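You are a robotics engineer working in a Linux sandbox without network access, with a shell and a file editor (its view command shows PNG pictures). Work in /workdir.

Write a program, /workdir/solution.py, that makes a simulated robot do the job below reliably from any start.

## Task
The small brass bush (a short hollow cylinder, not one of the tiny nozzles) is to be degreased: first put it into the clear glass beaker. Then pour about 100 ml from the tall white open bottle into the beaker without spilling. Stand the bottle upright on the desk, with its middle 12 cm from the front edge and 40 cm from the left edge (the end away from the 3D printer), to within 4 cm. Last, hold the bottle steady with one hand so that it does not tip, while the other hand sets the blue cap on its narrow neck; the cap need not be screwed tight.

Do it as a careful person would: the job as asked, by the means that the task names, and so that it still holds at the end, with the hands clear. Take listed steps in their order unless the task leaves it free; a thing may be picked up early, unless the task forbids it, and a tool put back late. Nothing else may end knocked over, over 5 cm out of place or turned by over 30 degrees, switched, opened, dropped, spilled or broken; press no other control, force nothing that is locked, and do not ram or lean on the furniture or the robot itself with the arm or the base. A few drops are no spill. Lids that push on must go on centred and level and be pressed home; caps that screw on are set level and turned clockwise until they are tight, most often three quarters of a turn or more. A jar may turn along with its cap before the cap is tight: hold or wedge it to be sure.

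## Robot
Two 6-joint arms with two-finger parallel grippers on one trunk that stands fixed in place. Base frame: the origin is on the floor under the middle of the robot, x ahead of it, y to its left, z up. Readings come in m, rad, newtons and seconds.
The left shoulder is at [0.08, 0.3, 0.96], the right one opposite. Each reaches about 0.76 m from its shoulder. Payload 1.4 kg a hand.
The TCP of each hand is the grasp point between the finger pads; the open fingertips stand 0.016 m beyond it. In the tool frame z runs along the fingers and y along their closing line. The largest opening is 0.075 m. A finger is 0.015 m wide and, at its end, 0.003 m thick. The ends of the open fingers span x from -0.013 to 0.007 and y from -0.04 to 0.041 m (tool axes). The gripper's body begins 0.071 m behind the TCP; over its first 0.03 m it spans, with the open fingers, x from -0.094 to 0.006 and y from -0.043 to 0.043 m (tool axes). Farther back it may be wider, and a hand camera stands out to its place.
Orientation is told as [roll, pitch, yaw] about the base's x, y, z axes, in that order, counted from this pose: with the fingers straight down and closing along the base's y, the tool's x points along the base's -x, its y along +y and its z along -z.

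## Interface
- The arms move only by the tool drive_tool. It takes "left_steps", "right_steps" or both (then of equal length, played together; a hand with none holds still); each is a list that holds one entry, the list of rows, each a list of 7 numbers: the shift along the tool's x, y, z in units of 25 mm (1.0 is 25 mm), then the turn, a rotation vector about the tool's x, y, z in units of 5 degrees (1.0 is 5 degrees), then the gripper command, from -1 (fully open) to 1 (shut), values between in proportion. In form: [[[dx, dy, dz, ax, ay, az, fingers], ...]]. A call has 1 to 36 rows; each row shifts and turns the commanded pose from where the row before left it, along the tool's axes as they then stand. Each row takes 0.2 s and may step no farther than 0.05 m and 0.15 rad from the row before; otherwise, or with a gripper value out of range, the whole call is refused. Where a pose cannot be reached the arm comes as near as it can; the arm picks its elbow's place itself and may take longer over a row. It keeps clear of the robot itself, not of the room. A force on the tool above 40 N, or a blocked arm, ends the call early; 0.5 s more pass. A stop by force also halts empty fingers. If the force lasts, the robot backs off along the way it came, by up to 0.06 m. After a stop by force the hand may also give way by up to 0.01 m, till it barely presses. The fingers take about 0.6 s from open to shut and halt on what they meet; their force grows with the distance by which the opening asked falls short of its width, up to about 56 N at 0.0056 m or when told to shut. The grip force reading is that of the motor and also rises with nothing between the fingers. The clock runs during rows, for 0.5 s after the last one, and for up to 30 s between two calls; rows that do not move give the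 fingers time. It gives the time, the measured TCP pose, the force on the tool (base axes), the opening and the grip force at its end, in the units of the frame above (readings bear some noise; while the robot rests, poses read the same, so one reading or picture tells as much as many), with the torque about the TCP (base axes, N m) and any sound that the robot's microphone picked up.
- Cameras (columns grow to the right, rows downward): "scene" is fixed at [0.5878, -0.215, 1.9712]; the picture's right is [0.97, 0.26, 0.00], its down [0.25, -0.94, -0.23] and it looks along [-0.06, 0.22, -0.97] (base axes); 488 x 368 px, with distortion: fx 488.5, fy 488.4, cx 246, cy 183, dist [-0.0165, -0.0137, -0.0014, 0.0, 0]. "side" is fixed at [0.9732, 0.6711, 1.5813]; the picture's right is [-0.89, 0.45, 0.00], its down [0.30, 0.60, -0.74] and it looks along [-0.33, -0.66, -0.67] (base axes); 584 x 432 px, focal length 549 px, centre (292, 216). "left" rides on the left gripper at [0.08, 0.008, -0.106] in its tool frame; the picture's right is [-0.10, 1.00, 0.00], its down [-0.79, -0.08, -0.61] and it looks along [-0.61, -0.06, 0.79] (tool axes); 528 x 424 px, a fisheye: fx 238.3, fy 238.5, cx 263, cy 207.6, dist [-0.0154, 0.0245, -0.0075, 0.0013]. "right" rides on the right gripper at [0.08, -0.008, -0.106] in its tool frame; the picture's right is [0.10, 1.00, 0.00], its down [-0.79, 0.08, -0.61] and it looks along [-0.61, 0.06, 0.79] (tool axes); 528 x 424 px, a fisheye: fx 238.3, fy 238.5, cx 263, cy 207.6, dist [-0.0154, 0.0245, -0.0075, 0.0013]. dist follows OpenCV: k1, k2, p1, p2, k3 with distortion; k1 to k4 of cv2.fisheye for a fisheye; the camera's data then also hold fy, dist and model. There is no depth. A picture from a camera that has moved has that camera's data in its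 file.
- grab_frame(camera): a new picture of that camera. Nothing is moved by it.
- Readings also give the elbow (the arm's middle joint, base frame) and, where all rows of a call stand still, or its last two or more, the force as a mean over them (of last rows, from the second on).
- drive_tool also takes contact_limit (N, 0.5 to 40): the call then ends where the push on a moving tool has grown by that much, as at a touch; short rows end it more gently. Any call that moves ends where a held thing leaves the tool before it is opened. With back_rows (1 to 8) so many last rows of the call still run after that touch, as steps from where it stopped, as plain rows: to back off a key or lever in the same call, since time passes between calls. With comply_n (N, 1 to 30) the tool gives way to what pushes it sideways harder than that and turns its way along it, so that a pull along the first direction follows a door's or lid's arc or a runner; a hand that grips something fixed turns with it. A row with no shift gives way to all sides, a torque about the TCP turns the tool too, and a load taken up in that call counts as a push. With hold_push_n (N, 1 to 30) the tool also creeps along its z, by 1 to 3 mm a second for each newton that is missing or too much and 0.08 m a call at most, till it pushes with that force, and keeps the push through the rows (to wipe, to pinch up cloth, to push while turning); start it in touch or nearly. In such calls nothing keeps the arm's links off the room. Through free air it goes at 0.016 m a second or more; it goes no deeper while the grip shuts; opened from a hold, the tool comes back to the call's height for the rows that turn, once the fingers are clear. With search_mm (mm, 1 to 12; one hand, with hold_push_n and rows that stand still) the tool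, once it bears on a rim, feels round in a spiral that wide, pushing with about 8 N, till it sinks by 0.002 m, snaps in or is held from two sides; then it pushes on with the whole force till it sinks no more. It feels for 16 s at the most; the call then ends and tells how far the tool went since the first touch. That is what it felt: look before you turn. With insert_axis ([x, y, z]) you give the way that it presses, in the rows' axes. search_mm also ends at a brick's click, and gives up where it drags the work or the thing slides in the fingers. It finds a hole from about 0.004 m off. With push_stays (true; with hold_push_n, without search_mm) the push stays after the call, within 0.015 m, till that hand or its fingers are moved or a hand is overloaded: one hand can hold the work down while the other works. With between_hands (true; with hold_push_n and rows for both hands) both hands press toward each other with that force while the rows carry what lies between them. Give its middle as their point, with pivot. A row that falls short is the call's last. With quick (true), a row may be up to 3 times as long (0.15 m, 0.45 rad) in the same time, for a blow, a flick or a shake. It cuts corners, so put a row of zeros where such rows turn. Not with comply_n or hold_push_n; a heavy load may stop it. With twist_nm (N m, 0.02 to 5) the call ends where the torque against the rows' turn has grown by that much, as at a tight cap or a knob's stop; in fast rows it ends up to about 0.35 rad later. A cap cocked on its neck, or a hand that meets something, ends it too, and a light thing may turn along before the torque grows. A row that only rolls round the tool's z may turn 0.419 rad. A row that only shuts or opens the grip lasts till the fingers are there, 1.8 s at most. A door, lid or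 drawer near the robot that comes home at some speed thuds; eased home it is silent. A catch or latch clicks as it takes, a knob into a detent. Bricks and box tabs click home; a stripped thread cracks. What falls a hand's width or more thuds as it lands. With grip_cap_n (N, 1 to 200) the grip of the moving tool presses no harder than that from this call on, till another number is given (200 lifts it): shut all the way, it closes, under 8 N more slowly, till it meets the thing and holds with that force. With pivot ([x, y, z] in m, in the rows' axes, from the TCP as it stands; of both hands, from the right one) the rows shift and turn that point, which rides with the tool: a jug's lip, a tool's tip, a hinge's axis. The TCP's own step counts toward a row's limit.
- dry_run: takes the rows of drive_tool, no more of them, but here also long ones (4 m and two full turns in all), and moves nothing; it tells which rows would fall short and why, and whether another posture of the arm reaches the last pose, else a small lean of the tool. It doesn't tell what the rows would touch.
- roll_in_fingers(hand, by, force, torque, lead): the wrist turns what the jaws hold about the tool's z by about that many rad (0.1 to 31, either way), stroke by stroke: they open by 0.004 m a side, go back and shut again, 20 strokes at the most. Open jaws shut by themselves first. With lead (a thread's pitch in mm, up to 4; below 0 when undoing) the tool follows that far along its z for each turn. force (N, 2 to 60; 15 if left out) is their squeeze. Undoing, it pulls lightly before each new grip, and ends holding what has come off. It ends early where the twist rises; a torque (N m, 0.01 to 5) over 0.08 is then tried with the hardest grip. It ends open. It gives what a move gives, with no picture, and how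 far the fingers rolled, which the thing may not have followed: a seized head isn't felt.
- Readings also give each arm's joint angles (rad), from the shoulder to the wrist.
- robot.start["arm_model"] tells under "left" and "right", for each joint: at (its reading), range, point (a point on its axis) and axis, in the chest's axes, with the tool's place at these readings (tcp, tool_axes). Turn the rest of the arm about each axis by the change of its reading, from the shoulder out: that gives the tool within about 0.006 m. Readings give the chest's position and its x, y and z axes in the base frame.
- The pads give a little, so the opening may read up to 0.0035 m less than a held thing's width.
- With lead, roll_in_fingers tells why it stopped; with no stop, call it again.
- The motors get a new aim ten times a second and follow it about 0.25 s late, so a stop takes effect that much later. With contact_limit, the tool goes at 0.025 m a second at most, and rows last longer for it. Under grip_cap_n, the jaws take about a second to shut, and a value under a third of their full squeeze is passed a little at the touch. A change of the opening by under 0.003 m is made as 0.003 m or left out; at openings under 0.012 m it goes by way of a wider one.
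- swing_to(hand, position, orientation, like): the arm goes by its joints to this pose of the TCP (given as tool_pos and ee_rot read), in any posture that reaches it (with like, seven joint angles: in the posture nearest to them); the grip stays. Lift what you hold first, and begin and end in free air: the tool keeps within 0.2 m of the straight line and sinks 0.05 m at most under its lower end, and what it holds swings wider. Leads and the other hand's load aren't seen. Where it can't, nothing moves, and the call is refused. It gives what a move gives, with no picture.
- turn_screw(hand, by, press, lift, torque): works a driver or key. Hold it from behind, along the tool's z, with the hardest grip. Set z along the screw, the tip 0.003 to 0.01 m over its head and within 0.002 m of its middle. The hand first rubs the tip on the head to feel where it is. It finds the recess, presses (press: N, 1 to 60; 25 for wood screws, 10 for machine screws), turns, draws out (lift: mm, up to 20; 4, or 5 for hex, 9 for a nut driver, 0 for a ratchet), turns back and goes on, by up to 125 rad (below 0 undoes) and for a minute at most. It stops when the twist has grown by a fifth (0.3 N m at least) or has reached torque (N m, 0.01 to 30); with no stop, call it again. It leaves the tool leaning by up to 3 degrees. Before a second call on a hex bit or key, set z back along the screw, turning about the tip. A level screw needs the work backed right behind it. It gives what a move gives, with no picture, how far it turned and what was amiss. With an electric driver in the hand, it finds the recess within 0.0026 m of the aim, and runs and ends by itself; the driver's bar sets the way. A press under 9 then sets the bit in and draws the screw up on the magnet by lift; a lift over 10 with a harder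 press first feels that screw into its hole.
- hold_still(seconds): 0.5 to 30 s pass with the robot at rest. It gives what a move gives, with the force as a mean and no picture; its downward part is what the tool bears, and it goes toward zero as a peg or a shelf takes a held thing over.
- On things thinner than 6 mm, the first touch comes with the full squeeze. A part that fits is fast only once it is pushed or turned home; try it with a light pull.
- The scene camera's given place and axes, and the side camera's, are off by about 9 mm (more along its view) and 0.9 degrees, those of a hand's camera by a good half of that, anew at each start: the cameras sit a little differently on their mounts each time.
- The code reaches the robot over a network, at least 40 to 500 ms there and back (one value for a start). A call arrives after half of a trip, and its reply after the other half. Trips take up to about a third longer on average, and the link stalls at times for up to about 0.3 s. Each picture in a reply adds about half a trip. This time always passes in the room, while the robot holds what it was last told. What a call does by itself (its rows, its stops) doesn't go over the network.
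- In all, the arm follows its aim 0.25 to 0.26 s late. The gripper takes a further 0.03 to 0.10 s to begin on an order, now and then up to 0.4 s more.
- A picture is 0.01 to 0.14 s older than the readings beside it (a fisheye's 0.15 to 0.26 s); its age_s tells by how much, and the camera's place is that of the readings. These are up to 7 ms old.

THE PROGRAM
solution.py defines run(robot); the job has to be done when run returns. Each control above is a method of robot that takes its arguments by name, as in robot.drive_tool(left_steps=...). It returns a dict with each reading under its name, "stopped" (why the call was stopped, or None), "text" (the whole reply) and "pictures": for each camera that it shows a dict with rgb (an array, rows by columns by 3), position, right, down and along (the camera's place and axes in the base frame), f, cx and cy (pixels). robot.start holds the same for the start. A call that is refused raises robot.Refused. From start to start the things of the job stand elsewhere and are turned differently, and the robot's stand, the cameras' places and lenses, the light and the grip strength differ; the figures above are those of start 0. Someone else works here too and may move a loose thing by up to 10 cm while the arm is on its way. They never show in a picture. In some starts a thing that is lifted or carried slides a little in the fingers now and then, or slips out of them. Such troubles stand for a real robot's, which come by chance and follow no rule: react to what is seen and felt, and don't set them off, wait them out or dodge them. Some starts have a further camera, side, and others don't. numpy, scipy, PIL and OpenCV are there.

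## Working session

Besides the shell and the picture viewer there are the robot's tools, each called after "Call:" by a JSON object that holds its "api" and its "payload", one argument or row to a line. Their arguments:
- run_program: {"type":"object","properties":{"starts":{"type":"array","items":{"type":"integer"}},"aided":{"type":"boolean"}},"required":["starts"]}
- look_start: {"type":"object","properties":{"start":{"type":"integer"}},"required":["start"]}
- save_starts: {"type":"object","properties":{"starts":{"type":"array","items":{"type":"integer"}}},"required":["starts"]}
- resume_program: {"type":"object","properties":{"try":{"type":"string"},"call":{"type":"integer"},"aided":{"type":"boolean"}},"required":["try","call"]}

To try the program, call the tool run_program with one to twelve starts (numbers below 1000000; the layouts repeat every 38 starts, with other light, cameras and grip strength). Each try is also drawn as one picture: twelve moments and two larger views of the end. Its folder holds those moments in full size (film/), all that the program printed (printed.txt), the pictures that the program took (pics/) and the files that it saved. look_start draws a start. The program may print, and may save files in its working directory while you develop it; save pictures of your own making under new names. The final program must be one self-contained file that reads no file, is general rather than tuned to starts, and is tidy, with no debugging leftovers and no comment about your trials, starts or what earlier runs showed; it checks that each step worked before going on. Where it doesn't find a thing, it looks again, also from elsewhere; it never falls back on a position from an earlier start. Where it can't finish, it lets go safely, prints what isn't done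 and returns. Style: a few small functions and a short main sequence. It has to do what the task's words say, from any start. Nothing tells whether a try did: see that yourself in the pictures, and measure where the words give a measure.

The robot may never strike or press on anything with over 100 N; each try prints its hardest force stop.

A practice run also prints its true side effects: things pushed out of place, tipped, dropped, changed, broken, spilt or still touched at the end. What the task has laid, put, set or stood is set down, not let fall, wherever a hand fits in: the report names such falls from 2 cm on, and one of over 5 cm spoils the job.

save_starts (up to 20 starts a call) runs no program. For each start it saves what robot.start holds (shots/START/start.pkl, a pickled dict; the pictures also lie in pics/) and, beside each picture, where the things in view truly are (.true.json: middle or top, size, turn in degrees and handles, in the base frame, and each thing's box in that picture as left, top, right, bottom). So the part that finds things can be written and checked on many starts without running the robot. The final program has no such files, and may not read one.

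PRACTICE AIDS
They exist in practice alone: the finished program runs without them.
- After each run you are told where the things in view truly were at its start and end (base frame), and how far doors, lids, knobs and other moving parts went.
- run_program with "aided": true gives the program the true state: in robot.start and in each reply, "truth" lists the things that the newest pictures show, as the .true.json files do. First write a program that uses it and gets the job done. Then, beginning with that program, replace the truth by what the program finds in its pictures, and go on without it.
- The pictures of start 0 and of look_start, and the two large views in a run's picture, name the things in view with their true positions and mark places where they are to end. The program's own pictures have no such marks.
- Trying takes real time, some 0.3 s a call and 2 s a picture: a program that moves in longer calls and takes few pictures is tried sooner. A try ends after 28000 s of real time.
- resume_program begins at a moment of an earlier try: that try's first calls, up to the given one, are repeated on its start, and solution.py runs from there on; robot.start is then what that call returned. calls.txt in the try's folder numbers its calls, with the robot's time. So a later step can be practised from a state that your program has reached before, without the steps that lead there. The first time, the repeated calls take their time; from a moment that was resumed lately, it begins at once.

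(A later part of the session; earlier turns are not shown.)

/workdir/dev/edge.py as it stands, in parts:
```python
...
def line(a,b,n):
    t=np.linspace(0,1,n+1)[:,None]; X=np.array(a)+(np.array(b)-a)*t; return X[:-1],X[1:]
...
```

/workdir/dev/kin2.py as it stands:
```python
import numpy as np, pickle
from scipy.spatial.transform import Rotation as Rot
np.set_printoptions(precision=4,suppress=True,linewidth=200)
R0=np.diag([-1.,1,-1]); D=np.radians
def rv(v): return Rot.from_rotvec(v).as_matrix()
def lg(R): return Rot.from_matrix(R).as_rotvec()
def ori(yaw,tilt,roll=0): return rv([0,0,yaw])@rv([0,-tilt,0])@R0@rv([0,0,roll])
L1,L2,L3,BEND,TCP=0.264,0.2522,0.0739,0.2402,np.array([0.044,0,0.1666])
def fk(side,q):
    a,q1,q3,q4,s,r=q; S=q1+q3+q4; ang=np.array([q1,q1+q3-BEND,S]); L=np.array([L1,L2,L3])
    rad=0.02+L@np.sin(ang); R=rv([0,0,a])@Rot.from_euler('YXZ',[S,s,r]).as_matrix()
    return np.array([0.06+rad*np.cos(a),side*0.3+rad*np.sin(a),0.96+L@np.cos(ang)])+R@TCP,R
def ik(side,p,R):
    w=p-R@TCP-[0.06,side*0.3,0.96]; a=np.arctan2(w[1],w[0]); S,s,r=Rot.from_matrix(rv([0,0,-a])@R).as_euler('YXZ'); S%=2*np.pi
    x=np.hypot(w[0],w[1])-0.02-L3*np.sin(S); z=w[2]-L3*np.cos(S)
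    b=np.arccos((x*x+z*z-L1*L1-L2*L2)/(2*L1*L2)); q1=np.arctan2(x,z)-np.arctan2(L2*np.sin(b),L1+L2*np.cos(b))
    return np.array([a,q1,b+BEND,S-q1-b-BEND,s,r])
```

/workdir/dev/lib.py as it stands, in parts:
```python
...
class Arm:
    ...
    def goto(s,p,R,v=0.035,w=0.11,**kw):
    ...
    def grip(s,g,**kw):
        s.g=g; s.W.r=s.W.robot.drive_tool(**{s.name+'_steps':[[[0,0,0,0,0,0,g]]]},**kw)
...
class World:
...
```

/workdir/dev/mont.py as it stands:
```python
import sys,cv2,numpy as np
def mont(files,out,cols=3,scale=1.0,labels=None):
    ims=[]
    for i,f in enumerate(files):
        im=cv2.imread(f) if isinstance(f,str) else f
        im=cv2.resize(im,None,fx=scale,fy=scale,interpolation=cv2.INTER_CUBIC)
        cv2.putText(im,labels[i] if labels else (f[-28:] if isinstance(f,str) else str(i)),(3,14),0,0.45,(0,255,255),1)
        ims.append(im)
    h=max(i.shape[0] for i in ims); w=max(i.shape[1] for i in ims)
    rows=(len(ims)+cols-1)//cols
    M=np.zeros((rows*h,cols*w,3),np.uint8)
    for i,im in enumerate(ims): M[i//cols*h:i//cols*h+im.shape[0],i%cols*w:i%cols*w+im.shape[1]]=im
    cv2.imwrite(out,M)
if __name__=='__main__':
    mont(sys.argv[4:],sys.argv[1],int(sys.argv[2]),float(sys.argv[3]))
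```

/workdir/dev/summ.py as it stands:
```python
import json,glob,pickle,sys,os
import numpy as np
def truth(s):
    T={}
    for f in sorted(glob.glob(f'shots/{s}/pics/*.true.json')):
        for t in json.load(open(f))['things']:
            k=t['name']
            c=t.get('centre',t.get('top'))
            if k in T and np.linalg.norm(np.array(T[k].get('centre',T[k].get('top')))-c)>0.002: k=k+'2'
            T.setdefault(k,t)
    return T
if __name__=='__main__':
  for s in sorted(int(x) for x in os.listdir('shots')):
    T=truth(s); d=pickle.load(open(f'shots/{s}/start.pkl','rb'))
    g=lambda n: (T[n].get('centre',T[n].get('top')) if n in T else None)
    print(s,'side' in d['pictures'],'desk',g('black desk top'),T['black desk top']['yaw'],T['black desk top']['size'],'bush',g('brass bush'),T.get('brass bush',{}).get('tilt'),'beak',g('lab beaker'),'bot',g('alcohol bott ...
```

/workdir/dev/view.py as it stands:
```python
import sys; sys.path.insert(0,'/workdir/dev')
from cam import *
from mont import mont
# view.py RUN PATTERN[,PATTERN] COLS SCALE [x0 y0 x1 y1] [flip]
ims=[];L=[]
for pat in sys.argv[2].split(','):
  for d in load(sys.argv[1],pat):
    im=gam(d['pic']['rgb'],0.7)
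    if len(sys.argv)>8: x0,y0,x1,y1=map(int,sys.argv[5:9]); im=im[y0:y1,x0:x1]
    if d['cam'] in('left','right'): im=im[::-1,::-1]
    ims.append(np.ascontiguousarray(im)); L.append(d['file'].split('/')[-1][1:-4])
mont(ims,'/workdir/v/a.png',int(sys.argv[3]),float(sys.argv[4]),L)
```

View /workdir/v/a.png

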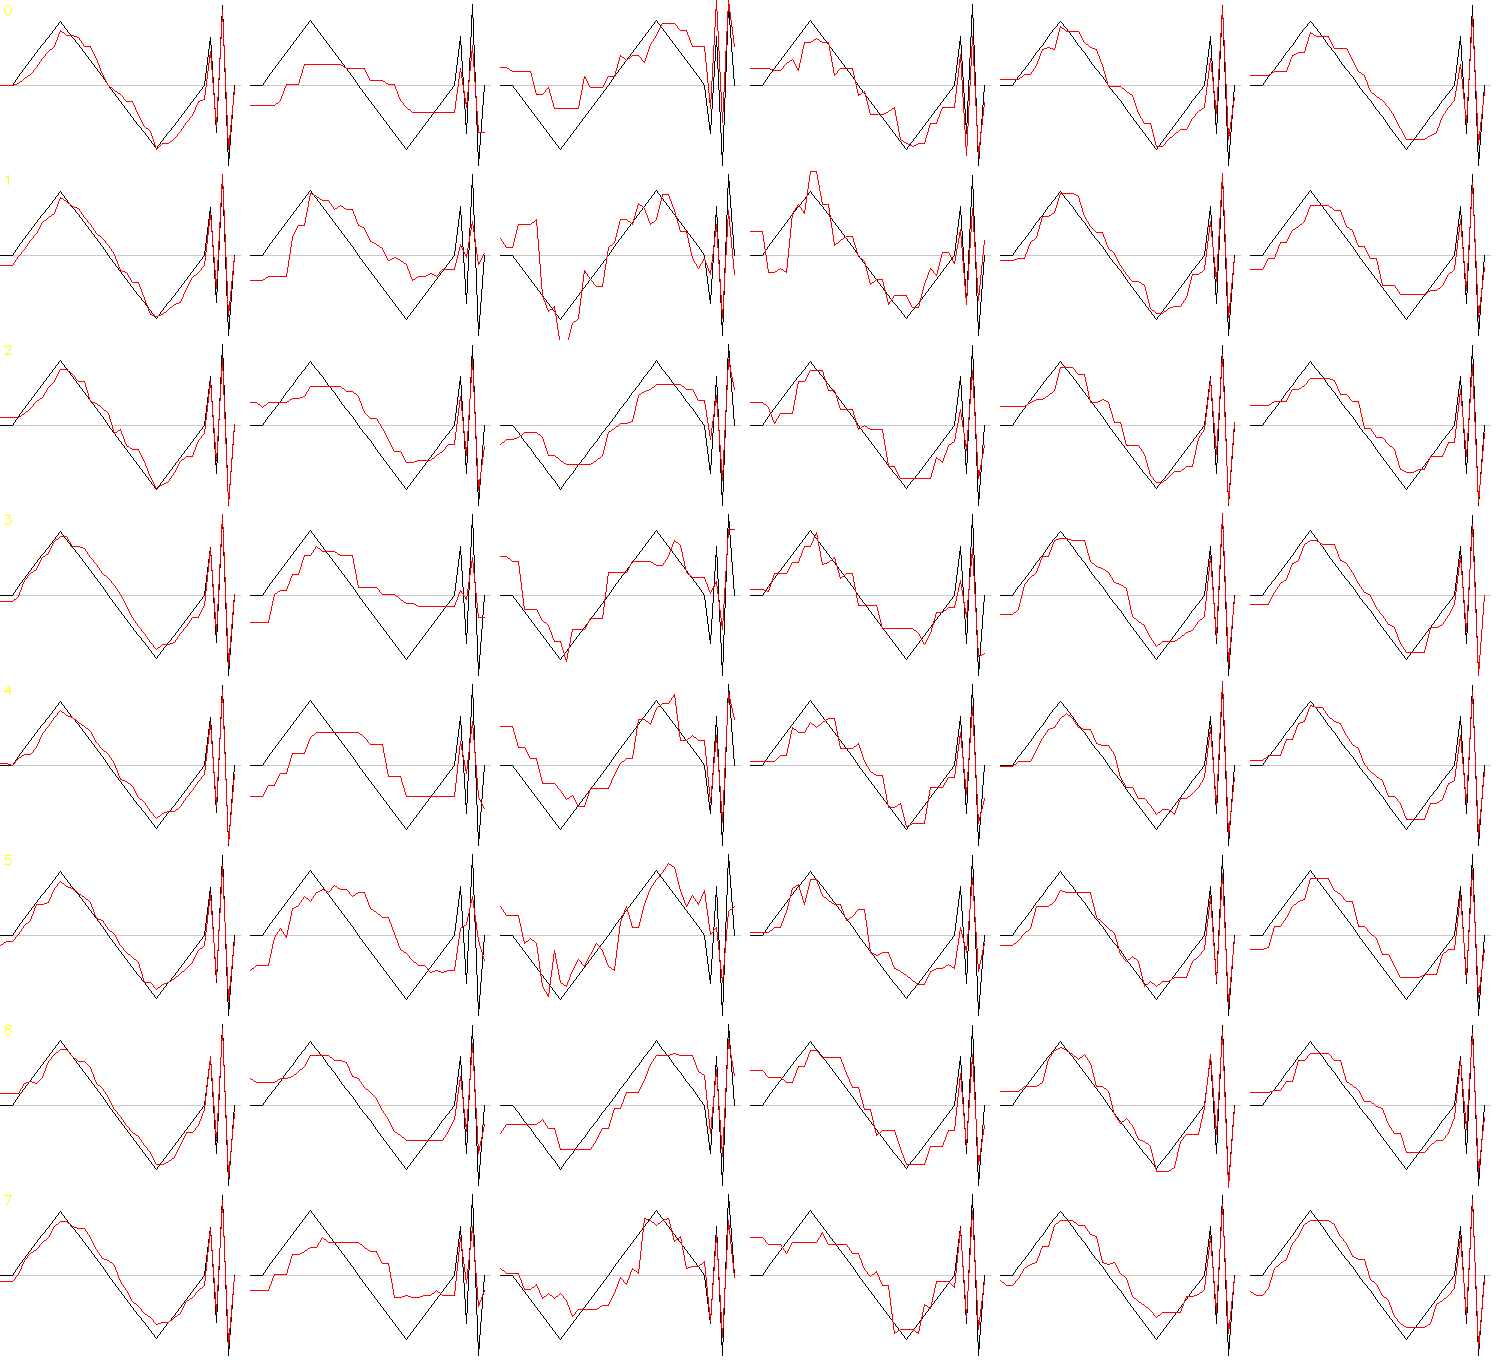

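```bash
cd /workdir
cat > dev/e6.py <<'E'
def run(robot):
    W=World(robot); L,R=W.L,W.R
    def show(t):
        W.pic('left',t); W.pic('side' if 'side' in robot.start['pictures'] else 'scene',t); c=W.T['brass bush']; b=W.T['lab beaker']
        print(t,'bush',c['centre'],c['tilt'],'bk',b['centre'],b['tilt'],'tcp',L.p,'F',L.F,'w',L.width)
    c=W.pos('brass bush'); b=W.pos('lab beaker')
    L.line(L.p+[-0.05,0,0.11],ori(0,D(10)))
    t=D(55); O=ori(L.az(c),t); g=np.r_[c[:2],0.75+0.021]; f=np.array([np.cos(L.az(c)),np.sin(L.az(c)),0])
    # the beaker is in the way: come from the side
    O=ori(L.az(c)-D(0),t); g=g-0.011*f
    L.grip(-0.2)
    L.goto([0.55,0.15,0.98],ori(0,D(45)))
    W.pic('left','a')
    L.goto(g+[0,0,0.15]-0.03*f,O); show('hi')
E
python3 - <<'E'
import sys; sys.path.insert(0,'/workdir/dev')
import os; os.chdir('/workdir')
from summ import truth
import numpy as np
for s in range(38):
    T=truth(s); b=np.array(T['brass bush']['centre'][:2]); k=np.array(T['lab beaker']['centre'][:2]); o=[]
    for sd in (1,-1):
        a=np.array([.06,.3*sd]); u=(b-a)/np.linalg.norm(b-a); d=k-b
        o.append('r%.2f bk%.2f (along %5.2f lat %5.2f)'%(np.linalg.norm(b-a),np.linalg.norm(k-a),d@u,u[0]*d[1]-u[1]*d[0]))
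    print(s,*o,sep=' | ')
E
```

```text
0 | r0.71 bk0.50 (along -0.22 lat -0.08) | r0.83 bk0.63 (along -0.21 lat  0.10)
1 | r0.63 bk0.55 (along -0.09 lat -0.14) | r0.76 bk0.59 (along -0.17 lat -0.02)
2 | r0.70 bk0.48 (along -0.23 lat -0.13) | r0.72 bk0.48 (along -0.25 lat  0.09)
3 | r0.67 bk0.54 (along -0.14 lat -0.11) | r0.83 bk0.65 (along -0.18 lat  0.03)
4 | r0.66 bk0.52 (along -0.15 lat -0.06) | r0.78 bk0.65 (along -0.14 lat  0.07)
5 | r0.70 bk0.60 (along -0.10 lat  0.04) | r0.64 bk0.62 (along -0.03 lat  0.10)
6 | r0.69 bk0.68 (along -0.02 lat -0.10) | r0.78 bk0.69 (along -0.09 lat -0.06)
7 | r0.66 bk0.54 (along -0.14 lat -0.15) | r0.69 bk0.49 (along -0.20 lat  0.02)
8 | r0.76 bk0.54 (along -0.23 lat -0.09) | r0.69 bk0.49 (along -0.22 lat  0.11)
9 | r0.69 bk0.55 (along -0.14 lat -0.02) | r0.75 bk0.64 (along -0.11 lat  0.09)
10 | r0.66 bk0.57 (along -0.09 lat  0.03) | r0.69 bk0.66 (along -0.03 lat  0.08)
11 | r0.61 bk0.56 (along -0.11 lat -0.23) | r0.70 bk0.46 (along -0.25 lat -0.05)
12 | r0.65 bk0.64 (along -0.03 lat -0.14) | r0.79 bk0.68 (along -0.12 lat -0.08)
13 | r0.72 bk0.35 (along -0.37 lat -0.01) | r0.76 bk0.57 (along -0.26 lat  0.27)
14 | r0.53 bk0.54 (along  0.00 lat -0.08) | r0.64 bk0.57 (along -0.07 lat -0.04)
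15 | r0.70 bk0.53 (along -0.19 lat -0.12) | r0.87 bk0.66 (along -0.22 lat  0.04)
16 | r0.74 bk0.65 (along -0.11 lat  0.16) | r0.71 bk0.78 (along  0.05 lat  0.19)
17 | r0.71 bk0.51 (along -0.21 lat -0.07) | r0.88 bk0.68 (along -0.20 lat  0.09)
18 | r0.66 bk0.60 (along -0.06 lat -0.08) | r0.74 bk0.65 (along -0.09 lat -0.00)
19 | r0.62 bk0.53 (along -0.09 lat  0.08) | r0.58 bk0.61 (along  0.02 lat  0.11)
20 | r0.64 bk0.51 (along -0.13 lat -0.02) | r0.62 bk0.54 (along -0.09 lat  0.10)
21 | r0.73 bk0.56 (along -0.17 lat  0.05) | r0.66 bk0.61 (along -0.07 lat  0.16)
22 | r0.53 bk0.46 (along -0.09 lat -0.09) | r0.67 bk0.54 (along -0.12 lat  0.03)
23 | r0.65 bk0.73 (along  0.08 lat -0.05) | r0.73 bk0.74 (along  0.01 lat -0.09)
24 | r0.66 bk0.60 (along -0.06 lat -0.11) | r0.68 bk0.56 (along -0.12 lat -0.01)
25 | r0.72 bk0.66 (along -0.07 lat -0.12) | r0.85 bk0.72 (along -0.13 lat -0.03)
26 | r0.68 bk0.31 (along -0.38 lat -0.09) | r0.78 bk0.51 (along -0.32 lat  0.22)
27 | r0.67 bk0.51 (along -0.17 lat -0.07) | r0.76 bk0.60 (along -0.16 lat  0.08)
28 | r0.61 bk0.59 (along -0.02 lat -0.10) | r0.77 bk0.67 (along -0.09 lat -0.05)
29 | r0.61 bk0.55 (along -0.07 lat -0.08) | r0.66 bk0.56 (along -0.11 lat  0.01)
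30 | r0.72 bk0.77 (along  0.04 lat -0.09) | r0.80 bk0.78 (along -0.03 lat -0.09)
31 | r0.66 bk0.49 (along -0.18 lat -0.08) | r0.67 bk0.51 (along -0.17 lat  0.10)
32 | r0.70 bk0.68 (along -0.05 lat -0.18) | r0.80 bk0.64 (along -0.16 lat -0.09)
33 | r0.70 bk0.63 (along -0.08 lat -0.11) | r0.81 bk0.67 (along -0.14 lat -0.02)
34 | r0.71 bk0.59 (along -0.14 lat -0.16) | r0.81 bk0.60 (along -0.21 lat -0.01)
35 | r0.69 bk0.60 (along -0.10 lat  0.05) | r0.73 bk0.71 (along -0.03 lat  0.11)
36 | r0.58 bk0.55 (along -0.06 lat -0.16) | r0.67 bk0.51 (along -0.17 lat -0.04)
37 | r0.70 bk0.45 (along -0.26 lat -0.08) | r0.75 bk0.54 (along -0.23 lat  0.15)
```

```bash
cd /workdir && df -h . | tail -1; du -sh runs/* | tail -4; ls runs/007_start5/pics | head -8; cat runs/007_start5/pics/*left.json | head -c 700; echo; head -5 runs/007_start5/calls.txt | cut -c1-250; python3 dev/view.py 004_start0 '*' 6 0.5
```

```text
/dev/vda        252G  1.9G   80G   3% /
34M	runs/006_start5
55M	runs/007_start5
5.8M	runs/008_start3
5.5M	runs/008_start5
000_left.json
000_left.png
000_right.json
000_right.png
000_scene.json
000_scene.png
000_side.json
000_side.png
{"position": [0.3168, 0.3089, 0.9914], "right": [0.0994, 0.9951, -0.0059], "down": [0.7871, -0.075, 0.6122], "along": [0.6087, -0.0654, -0.7906], "f": 238.3, "cx": 263.0, "cy": 207.6, "fy": 238.5, "dist": [-0.0154, 0.0245, -0.0075, 0.0013], "model": "fisheye", "age_s": 0.187}{"position": [0.376, 0.0367, 0.8376], "right": [0.7072, 0.7042, 0.0631], "down": [0.1103, -0.198, 0.974], "along": [0.6983, -0.6818, -0.2177], "f": 238.3, "cx": 263.0, "cy": 207.6, "fy": 238.5, "dist": [-0.0154, 0.0245, -0.0075, 0.0013], "model": "fisheye", "age_s": 0.176}{"position": [0.3774, 0.0362, 0.7989], "right": [0.7086, 0.7028, 0.0622], "down": [0.1087, -0.1958, 0.9746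], "along": [0.6972, -0.6838, -0.2151], "f": 
1 1.7 s drive_tool
2 2.9 s drive_tool
3 6.2 s drive_tool
4 7.8 s drive_tool
5 8.7 s drive_tool
```

View /workdir/v/a.png

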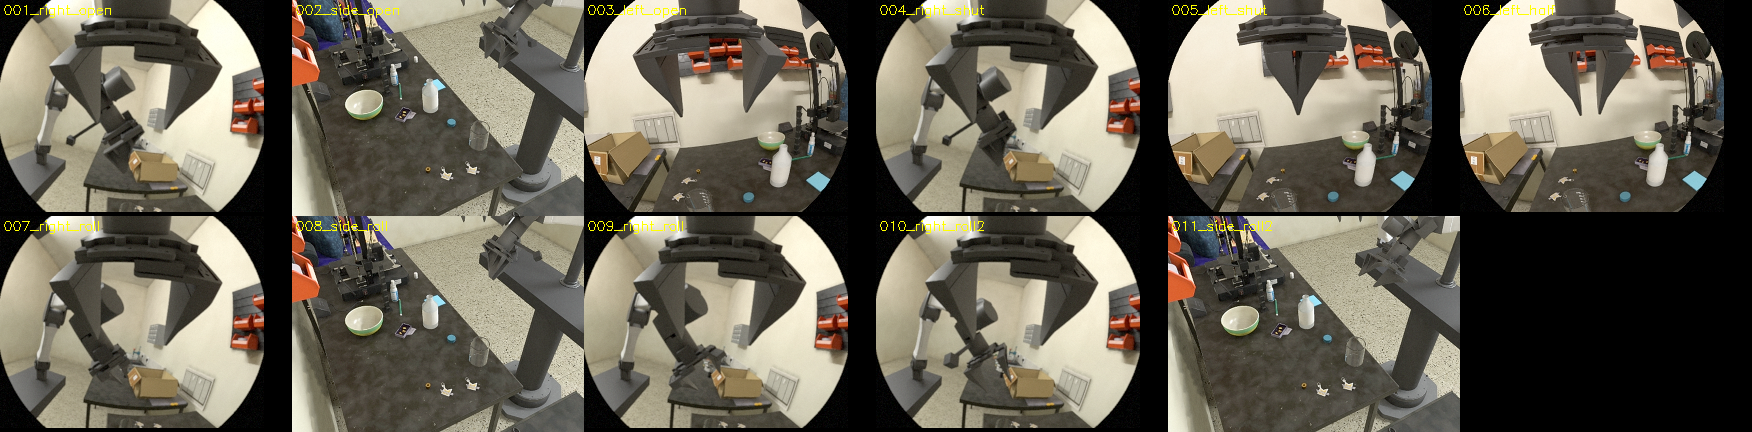

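```bash
cd /workdir && cat > dev/src/10_geom.py <<'E'
"""Degrease the brass bush: bush into the beaker, pour 100 ml, stand the bottle, set its cap on.

The hand cameras do all the finding. The same pictures calibrate the arms, whose readings are
some degrees off: the room's straight edges give a camera's bearing, the things give its place.
Poses are 4 x 4 matrices in the base frame; most helpers also take stacks of them.
"""
import itertools
from dataclasses import dataclass

import cv2
import numpy as np
from numpy import radians
from numpy.linalg import inv, norm
from scipy.optimize import least_squares
from scipy.spatial.transform import Rotation

X, Y, Z = np.eye(3)
DESK_HEIGHT = 0.75
DESK_DEPTH = 0.60


class Trouble(Exception):
    """A step cannot be finished."""


# ---------------------------------------------------------------- poses

def shift(offset):
    offset = np.asarray(offset, float)
    pose = np.tile(np.eye(4), offset.shape[:-1] + (1, 1))
    pose[..., :3, 3] = offset
    return pose


def turn(axis, angle=1.0):
    vector = np.asarray(axis, float) * np.asarray(angle, float)[..., None]
    pose = shift(0 * vector)
    pose[..., :3, :3] = Rotation.from_rotvec(vector.reshape(-1, 3)).as_matrix().reshape(vector.shape + (3,))
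    return pose


def place(pose):
    return pose[..., :3, 3]


def rotation_vector(pose):
    return Rotation.from_matrix(pose[..., :3, :3].reshape(-1, 3, 3)).as_rotvec().reshape(place(pose).shape)


def carry(pose, points):
    return points @ pose[..., :3, :3].swapaxes(-1, -2) + place(pose)[..., None, :]


def unit(vectors):
    return vectors / (norm(vectors, axis=-1, keepdims=True) + 1e-12)


def pointing(yaw, tilt):
    """The hand's bearing with a level closing line and the fingers tilted forward from straight down."""
    return turn(Z, yaw) @ turn(Y, np.pi - np.asarray(tilt))


def line(start, end, step=0.02):
    """Poses along the straight way from start (left out) to end."""
    way, twist = place(end) - place(start), rotation_vector(inv(start) @ end)
    count = int(max(norm(way), 0.25 * norm(twist)) / step) + 1
    share = np.arange(1, count + 1) / count
    return shift(share[:, None] * way) @ start @ turn(twist, share)


def grid(*axes):
    """All combinations of the given values, as one flat array for each axis."""
    return [a.ravel() for a in np.meshgrid(*axes, indexing='ij')]


# ---------------------------------------------------------------- kinematics

LINKS = np.array([0.264, 0.2522, 0.0739])
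ELBOW_KINK = 0.2402
WRIST_TO_TCP = np.array([0.044, 0.0, 0.1666])
JOINT_LOW = np.array([-1.9, -1.5, ELBOW_KINK + 0.12, -1.5, -1.5, -2.0])
JOINT_HIGH = np.array([1.9, 2.0, 3.0, 1.5, 1.5, 2.0])


def skeleton(base, joints):
    """Shoulder, elbow, forearm's end and wrist, and the tool's pose."""
    azimuth, pitches = joints[..., 0], np.cumsum(joints[..., 1:4], -1)
    slopes = pitches - [0, ELBOW_KINK, 0]
    outward = np.stack([np.cos(azimuth), np.sin(azimuth), 0 * azimuth], -1)[..., None, :]
    links = (LINKS * np.sin(slopes))[..., None] * outward + (LINKS * np.cos(slopes))[..., None] * Z
    bones = base + np.cumsum(np.concatenate([0.02 * outward, links], -2), -2)
    tool = (shift(bones[..., 3, :]) @ turn(Z, azimuth) @ turn(Y, pitches[..., 2])
            @ turn(X, joints[..., 4]) @ turn(Z, joints[..., 5]) @ shift(WRIST_TO_TCP))
    return bones, tool


def solve_joints(base, tool):
    """Joint angles for a tool pose; the elbow is straight where the pose is too far."""
    wrist = place(tool @ shift(-WRIST_TO_TCP)) - base
    azimuth = np.arctan2(wrist[..., 1], wrist[..., 0])
    m = turn(Z, -azimuth) @ tool
    pitch = np.arctan2(m[..., 0, 2], m[..., 2, 2]) % (2 * np.pi)
    out = np.hypot(wrist[..., 0], wrist[..., 1]) - 0.02 - LINKS[2] * np.sin(pitch)
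    up = wrist[..., 2] - LINKS[2] * np.cos(pitch)
    a, b = LINKS[:2]
    bend = np.arccos(np.clip((out ** 2 + up ** 2 - a * a - b * b) / (2 * a * b), -1, 1))
    shoulder = np.arctan2(out, up) - np.arctan2(b * np.sin(bend), a + b * np.cos(bend))
    elbow = bend + ELBOW_KINK
    return np.stack([azimuth, shoulder, elbow, pitch - shoulder - elbow,
                     -np.arcsin(np.clip(m[..., 1, 2], -1, 1)), np.arctan2(m[..., 1, 0], m[..., 1, 1])], -1)

E
cat > dev/rec.py <<'E'

# ======== DEV recorder
import pickle as _pk, traceback as _tb
np.set_printoptions(precision=4, suppress=True, linewidth=200)
class _Rec:
    def __init__(s, robot):
        s._r = robot; s.start = robot.start; s.Refused = robot.Refused; s.log = [('start', {}, robot.start)]
    def __getattr__(s, n):
        def call(**kw):
            r = getattr(s._r, n)(**kw); s.log.append((n, kw, r))
            if r.get('stopped'): print('  [call %d %s stopped: %s]' % (len(s.log) - 1, n, r['stopped']))
            return r
        return call
_run = run
def run(robot):
    global REC
    REC = _Rec(robot)
    try: _run(REC)
    finally: _pk.dump(REC.log, open('log.pkl', 'wb'))
E
cat > dev/e7.py <<'E'
def run(robot):
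    r=robot.start
    def pose(h): return shift(r[h+'_tool_pos'])@turn(Rotation.from_euler('xyz',r[h+'_ee_rot']).as_rotvec())@turn(Y,np.pi)
    def go(h,T,g):
        nonlocal r
        base=np.array([.06,.3 if h=='left' else -.3,.96]); a,b=solve_joints(base,pose(h)),solve_joints(base,T)
        if (b<JOINT_LOW).any() or (b>JOINT_HIGH).any(): print('limit',h,place(T),b)
        for n in range(1,99):
            P=skeleton(base,a+(b-a)*np.linspace(0,1,n+1)[:,None])[1]; d=inv(P[:-1])@P[1:]
            if norm(place(d),axis=1).max()<.04 and norm(rotation_vector(d),axis=1).max()<.13: break
        rows=np.c_[place(d)/.025,rotation_vector(d)/radians(5),np.full(n,g)].tolist()
        r=robot.drive_tool(**{h+'_steps':[rows]})
        if norm(place(pose(h))-place(T))>.02: print('short',h,place(T),r['text'][:200])
    def look(h):
        nonlocal r
        r=robot.hold_still(seconds=0.5); robot.grab_frame(camera=h)
    P=lambda x,y,z,yaw,t:shift([x,y,z])@pointing(radians(yaw),radians(t))
    for h in('right','left'): go(h,shift([-.06,0,.12])@pose(h)@turn(Y,-.2),1)
    for h,m in(('left',1),('right',-1)):
        S=[(.28,.2,.99,-20,10),(.42,.02,.99,-10,20),(.55,.14,.99,-70,25),(.55,.12,.99,0,38)] if m>0 else [(.28,-.15,1.0,15,10),(.42,-.02,1.0,15,22),(.5,-.1,1.03,60,30),(.52,0,1.0,15,38)]
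        for s in S: go(h,P(*s),1); look(h)
        go(h,pose(h),-1); go(h,pose(h),-1); look(h)
        for s in [(.66,.1*m+.03,.96,-15*m,55),(.42,.05,.95,-30*m,10),(.4,.05,.97,-30*m,45)]: go(h,P(*s),1); look(h)
        go(h,P(.27,.33*m,1.03,0,12),1)
E
cat dev/src/10_geom.py dev/e7.py dev/rec.py > solution.py && python3 -m py_compile solution.py
```

```text
(no output)
```

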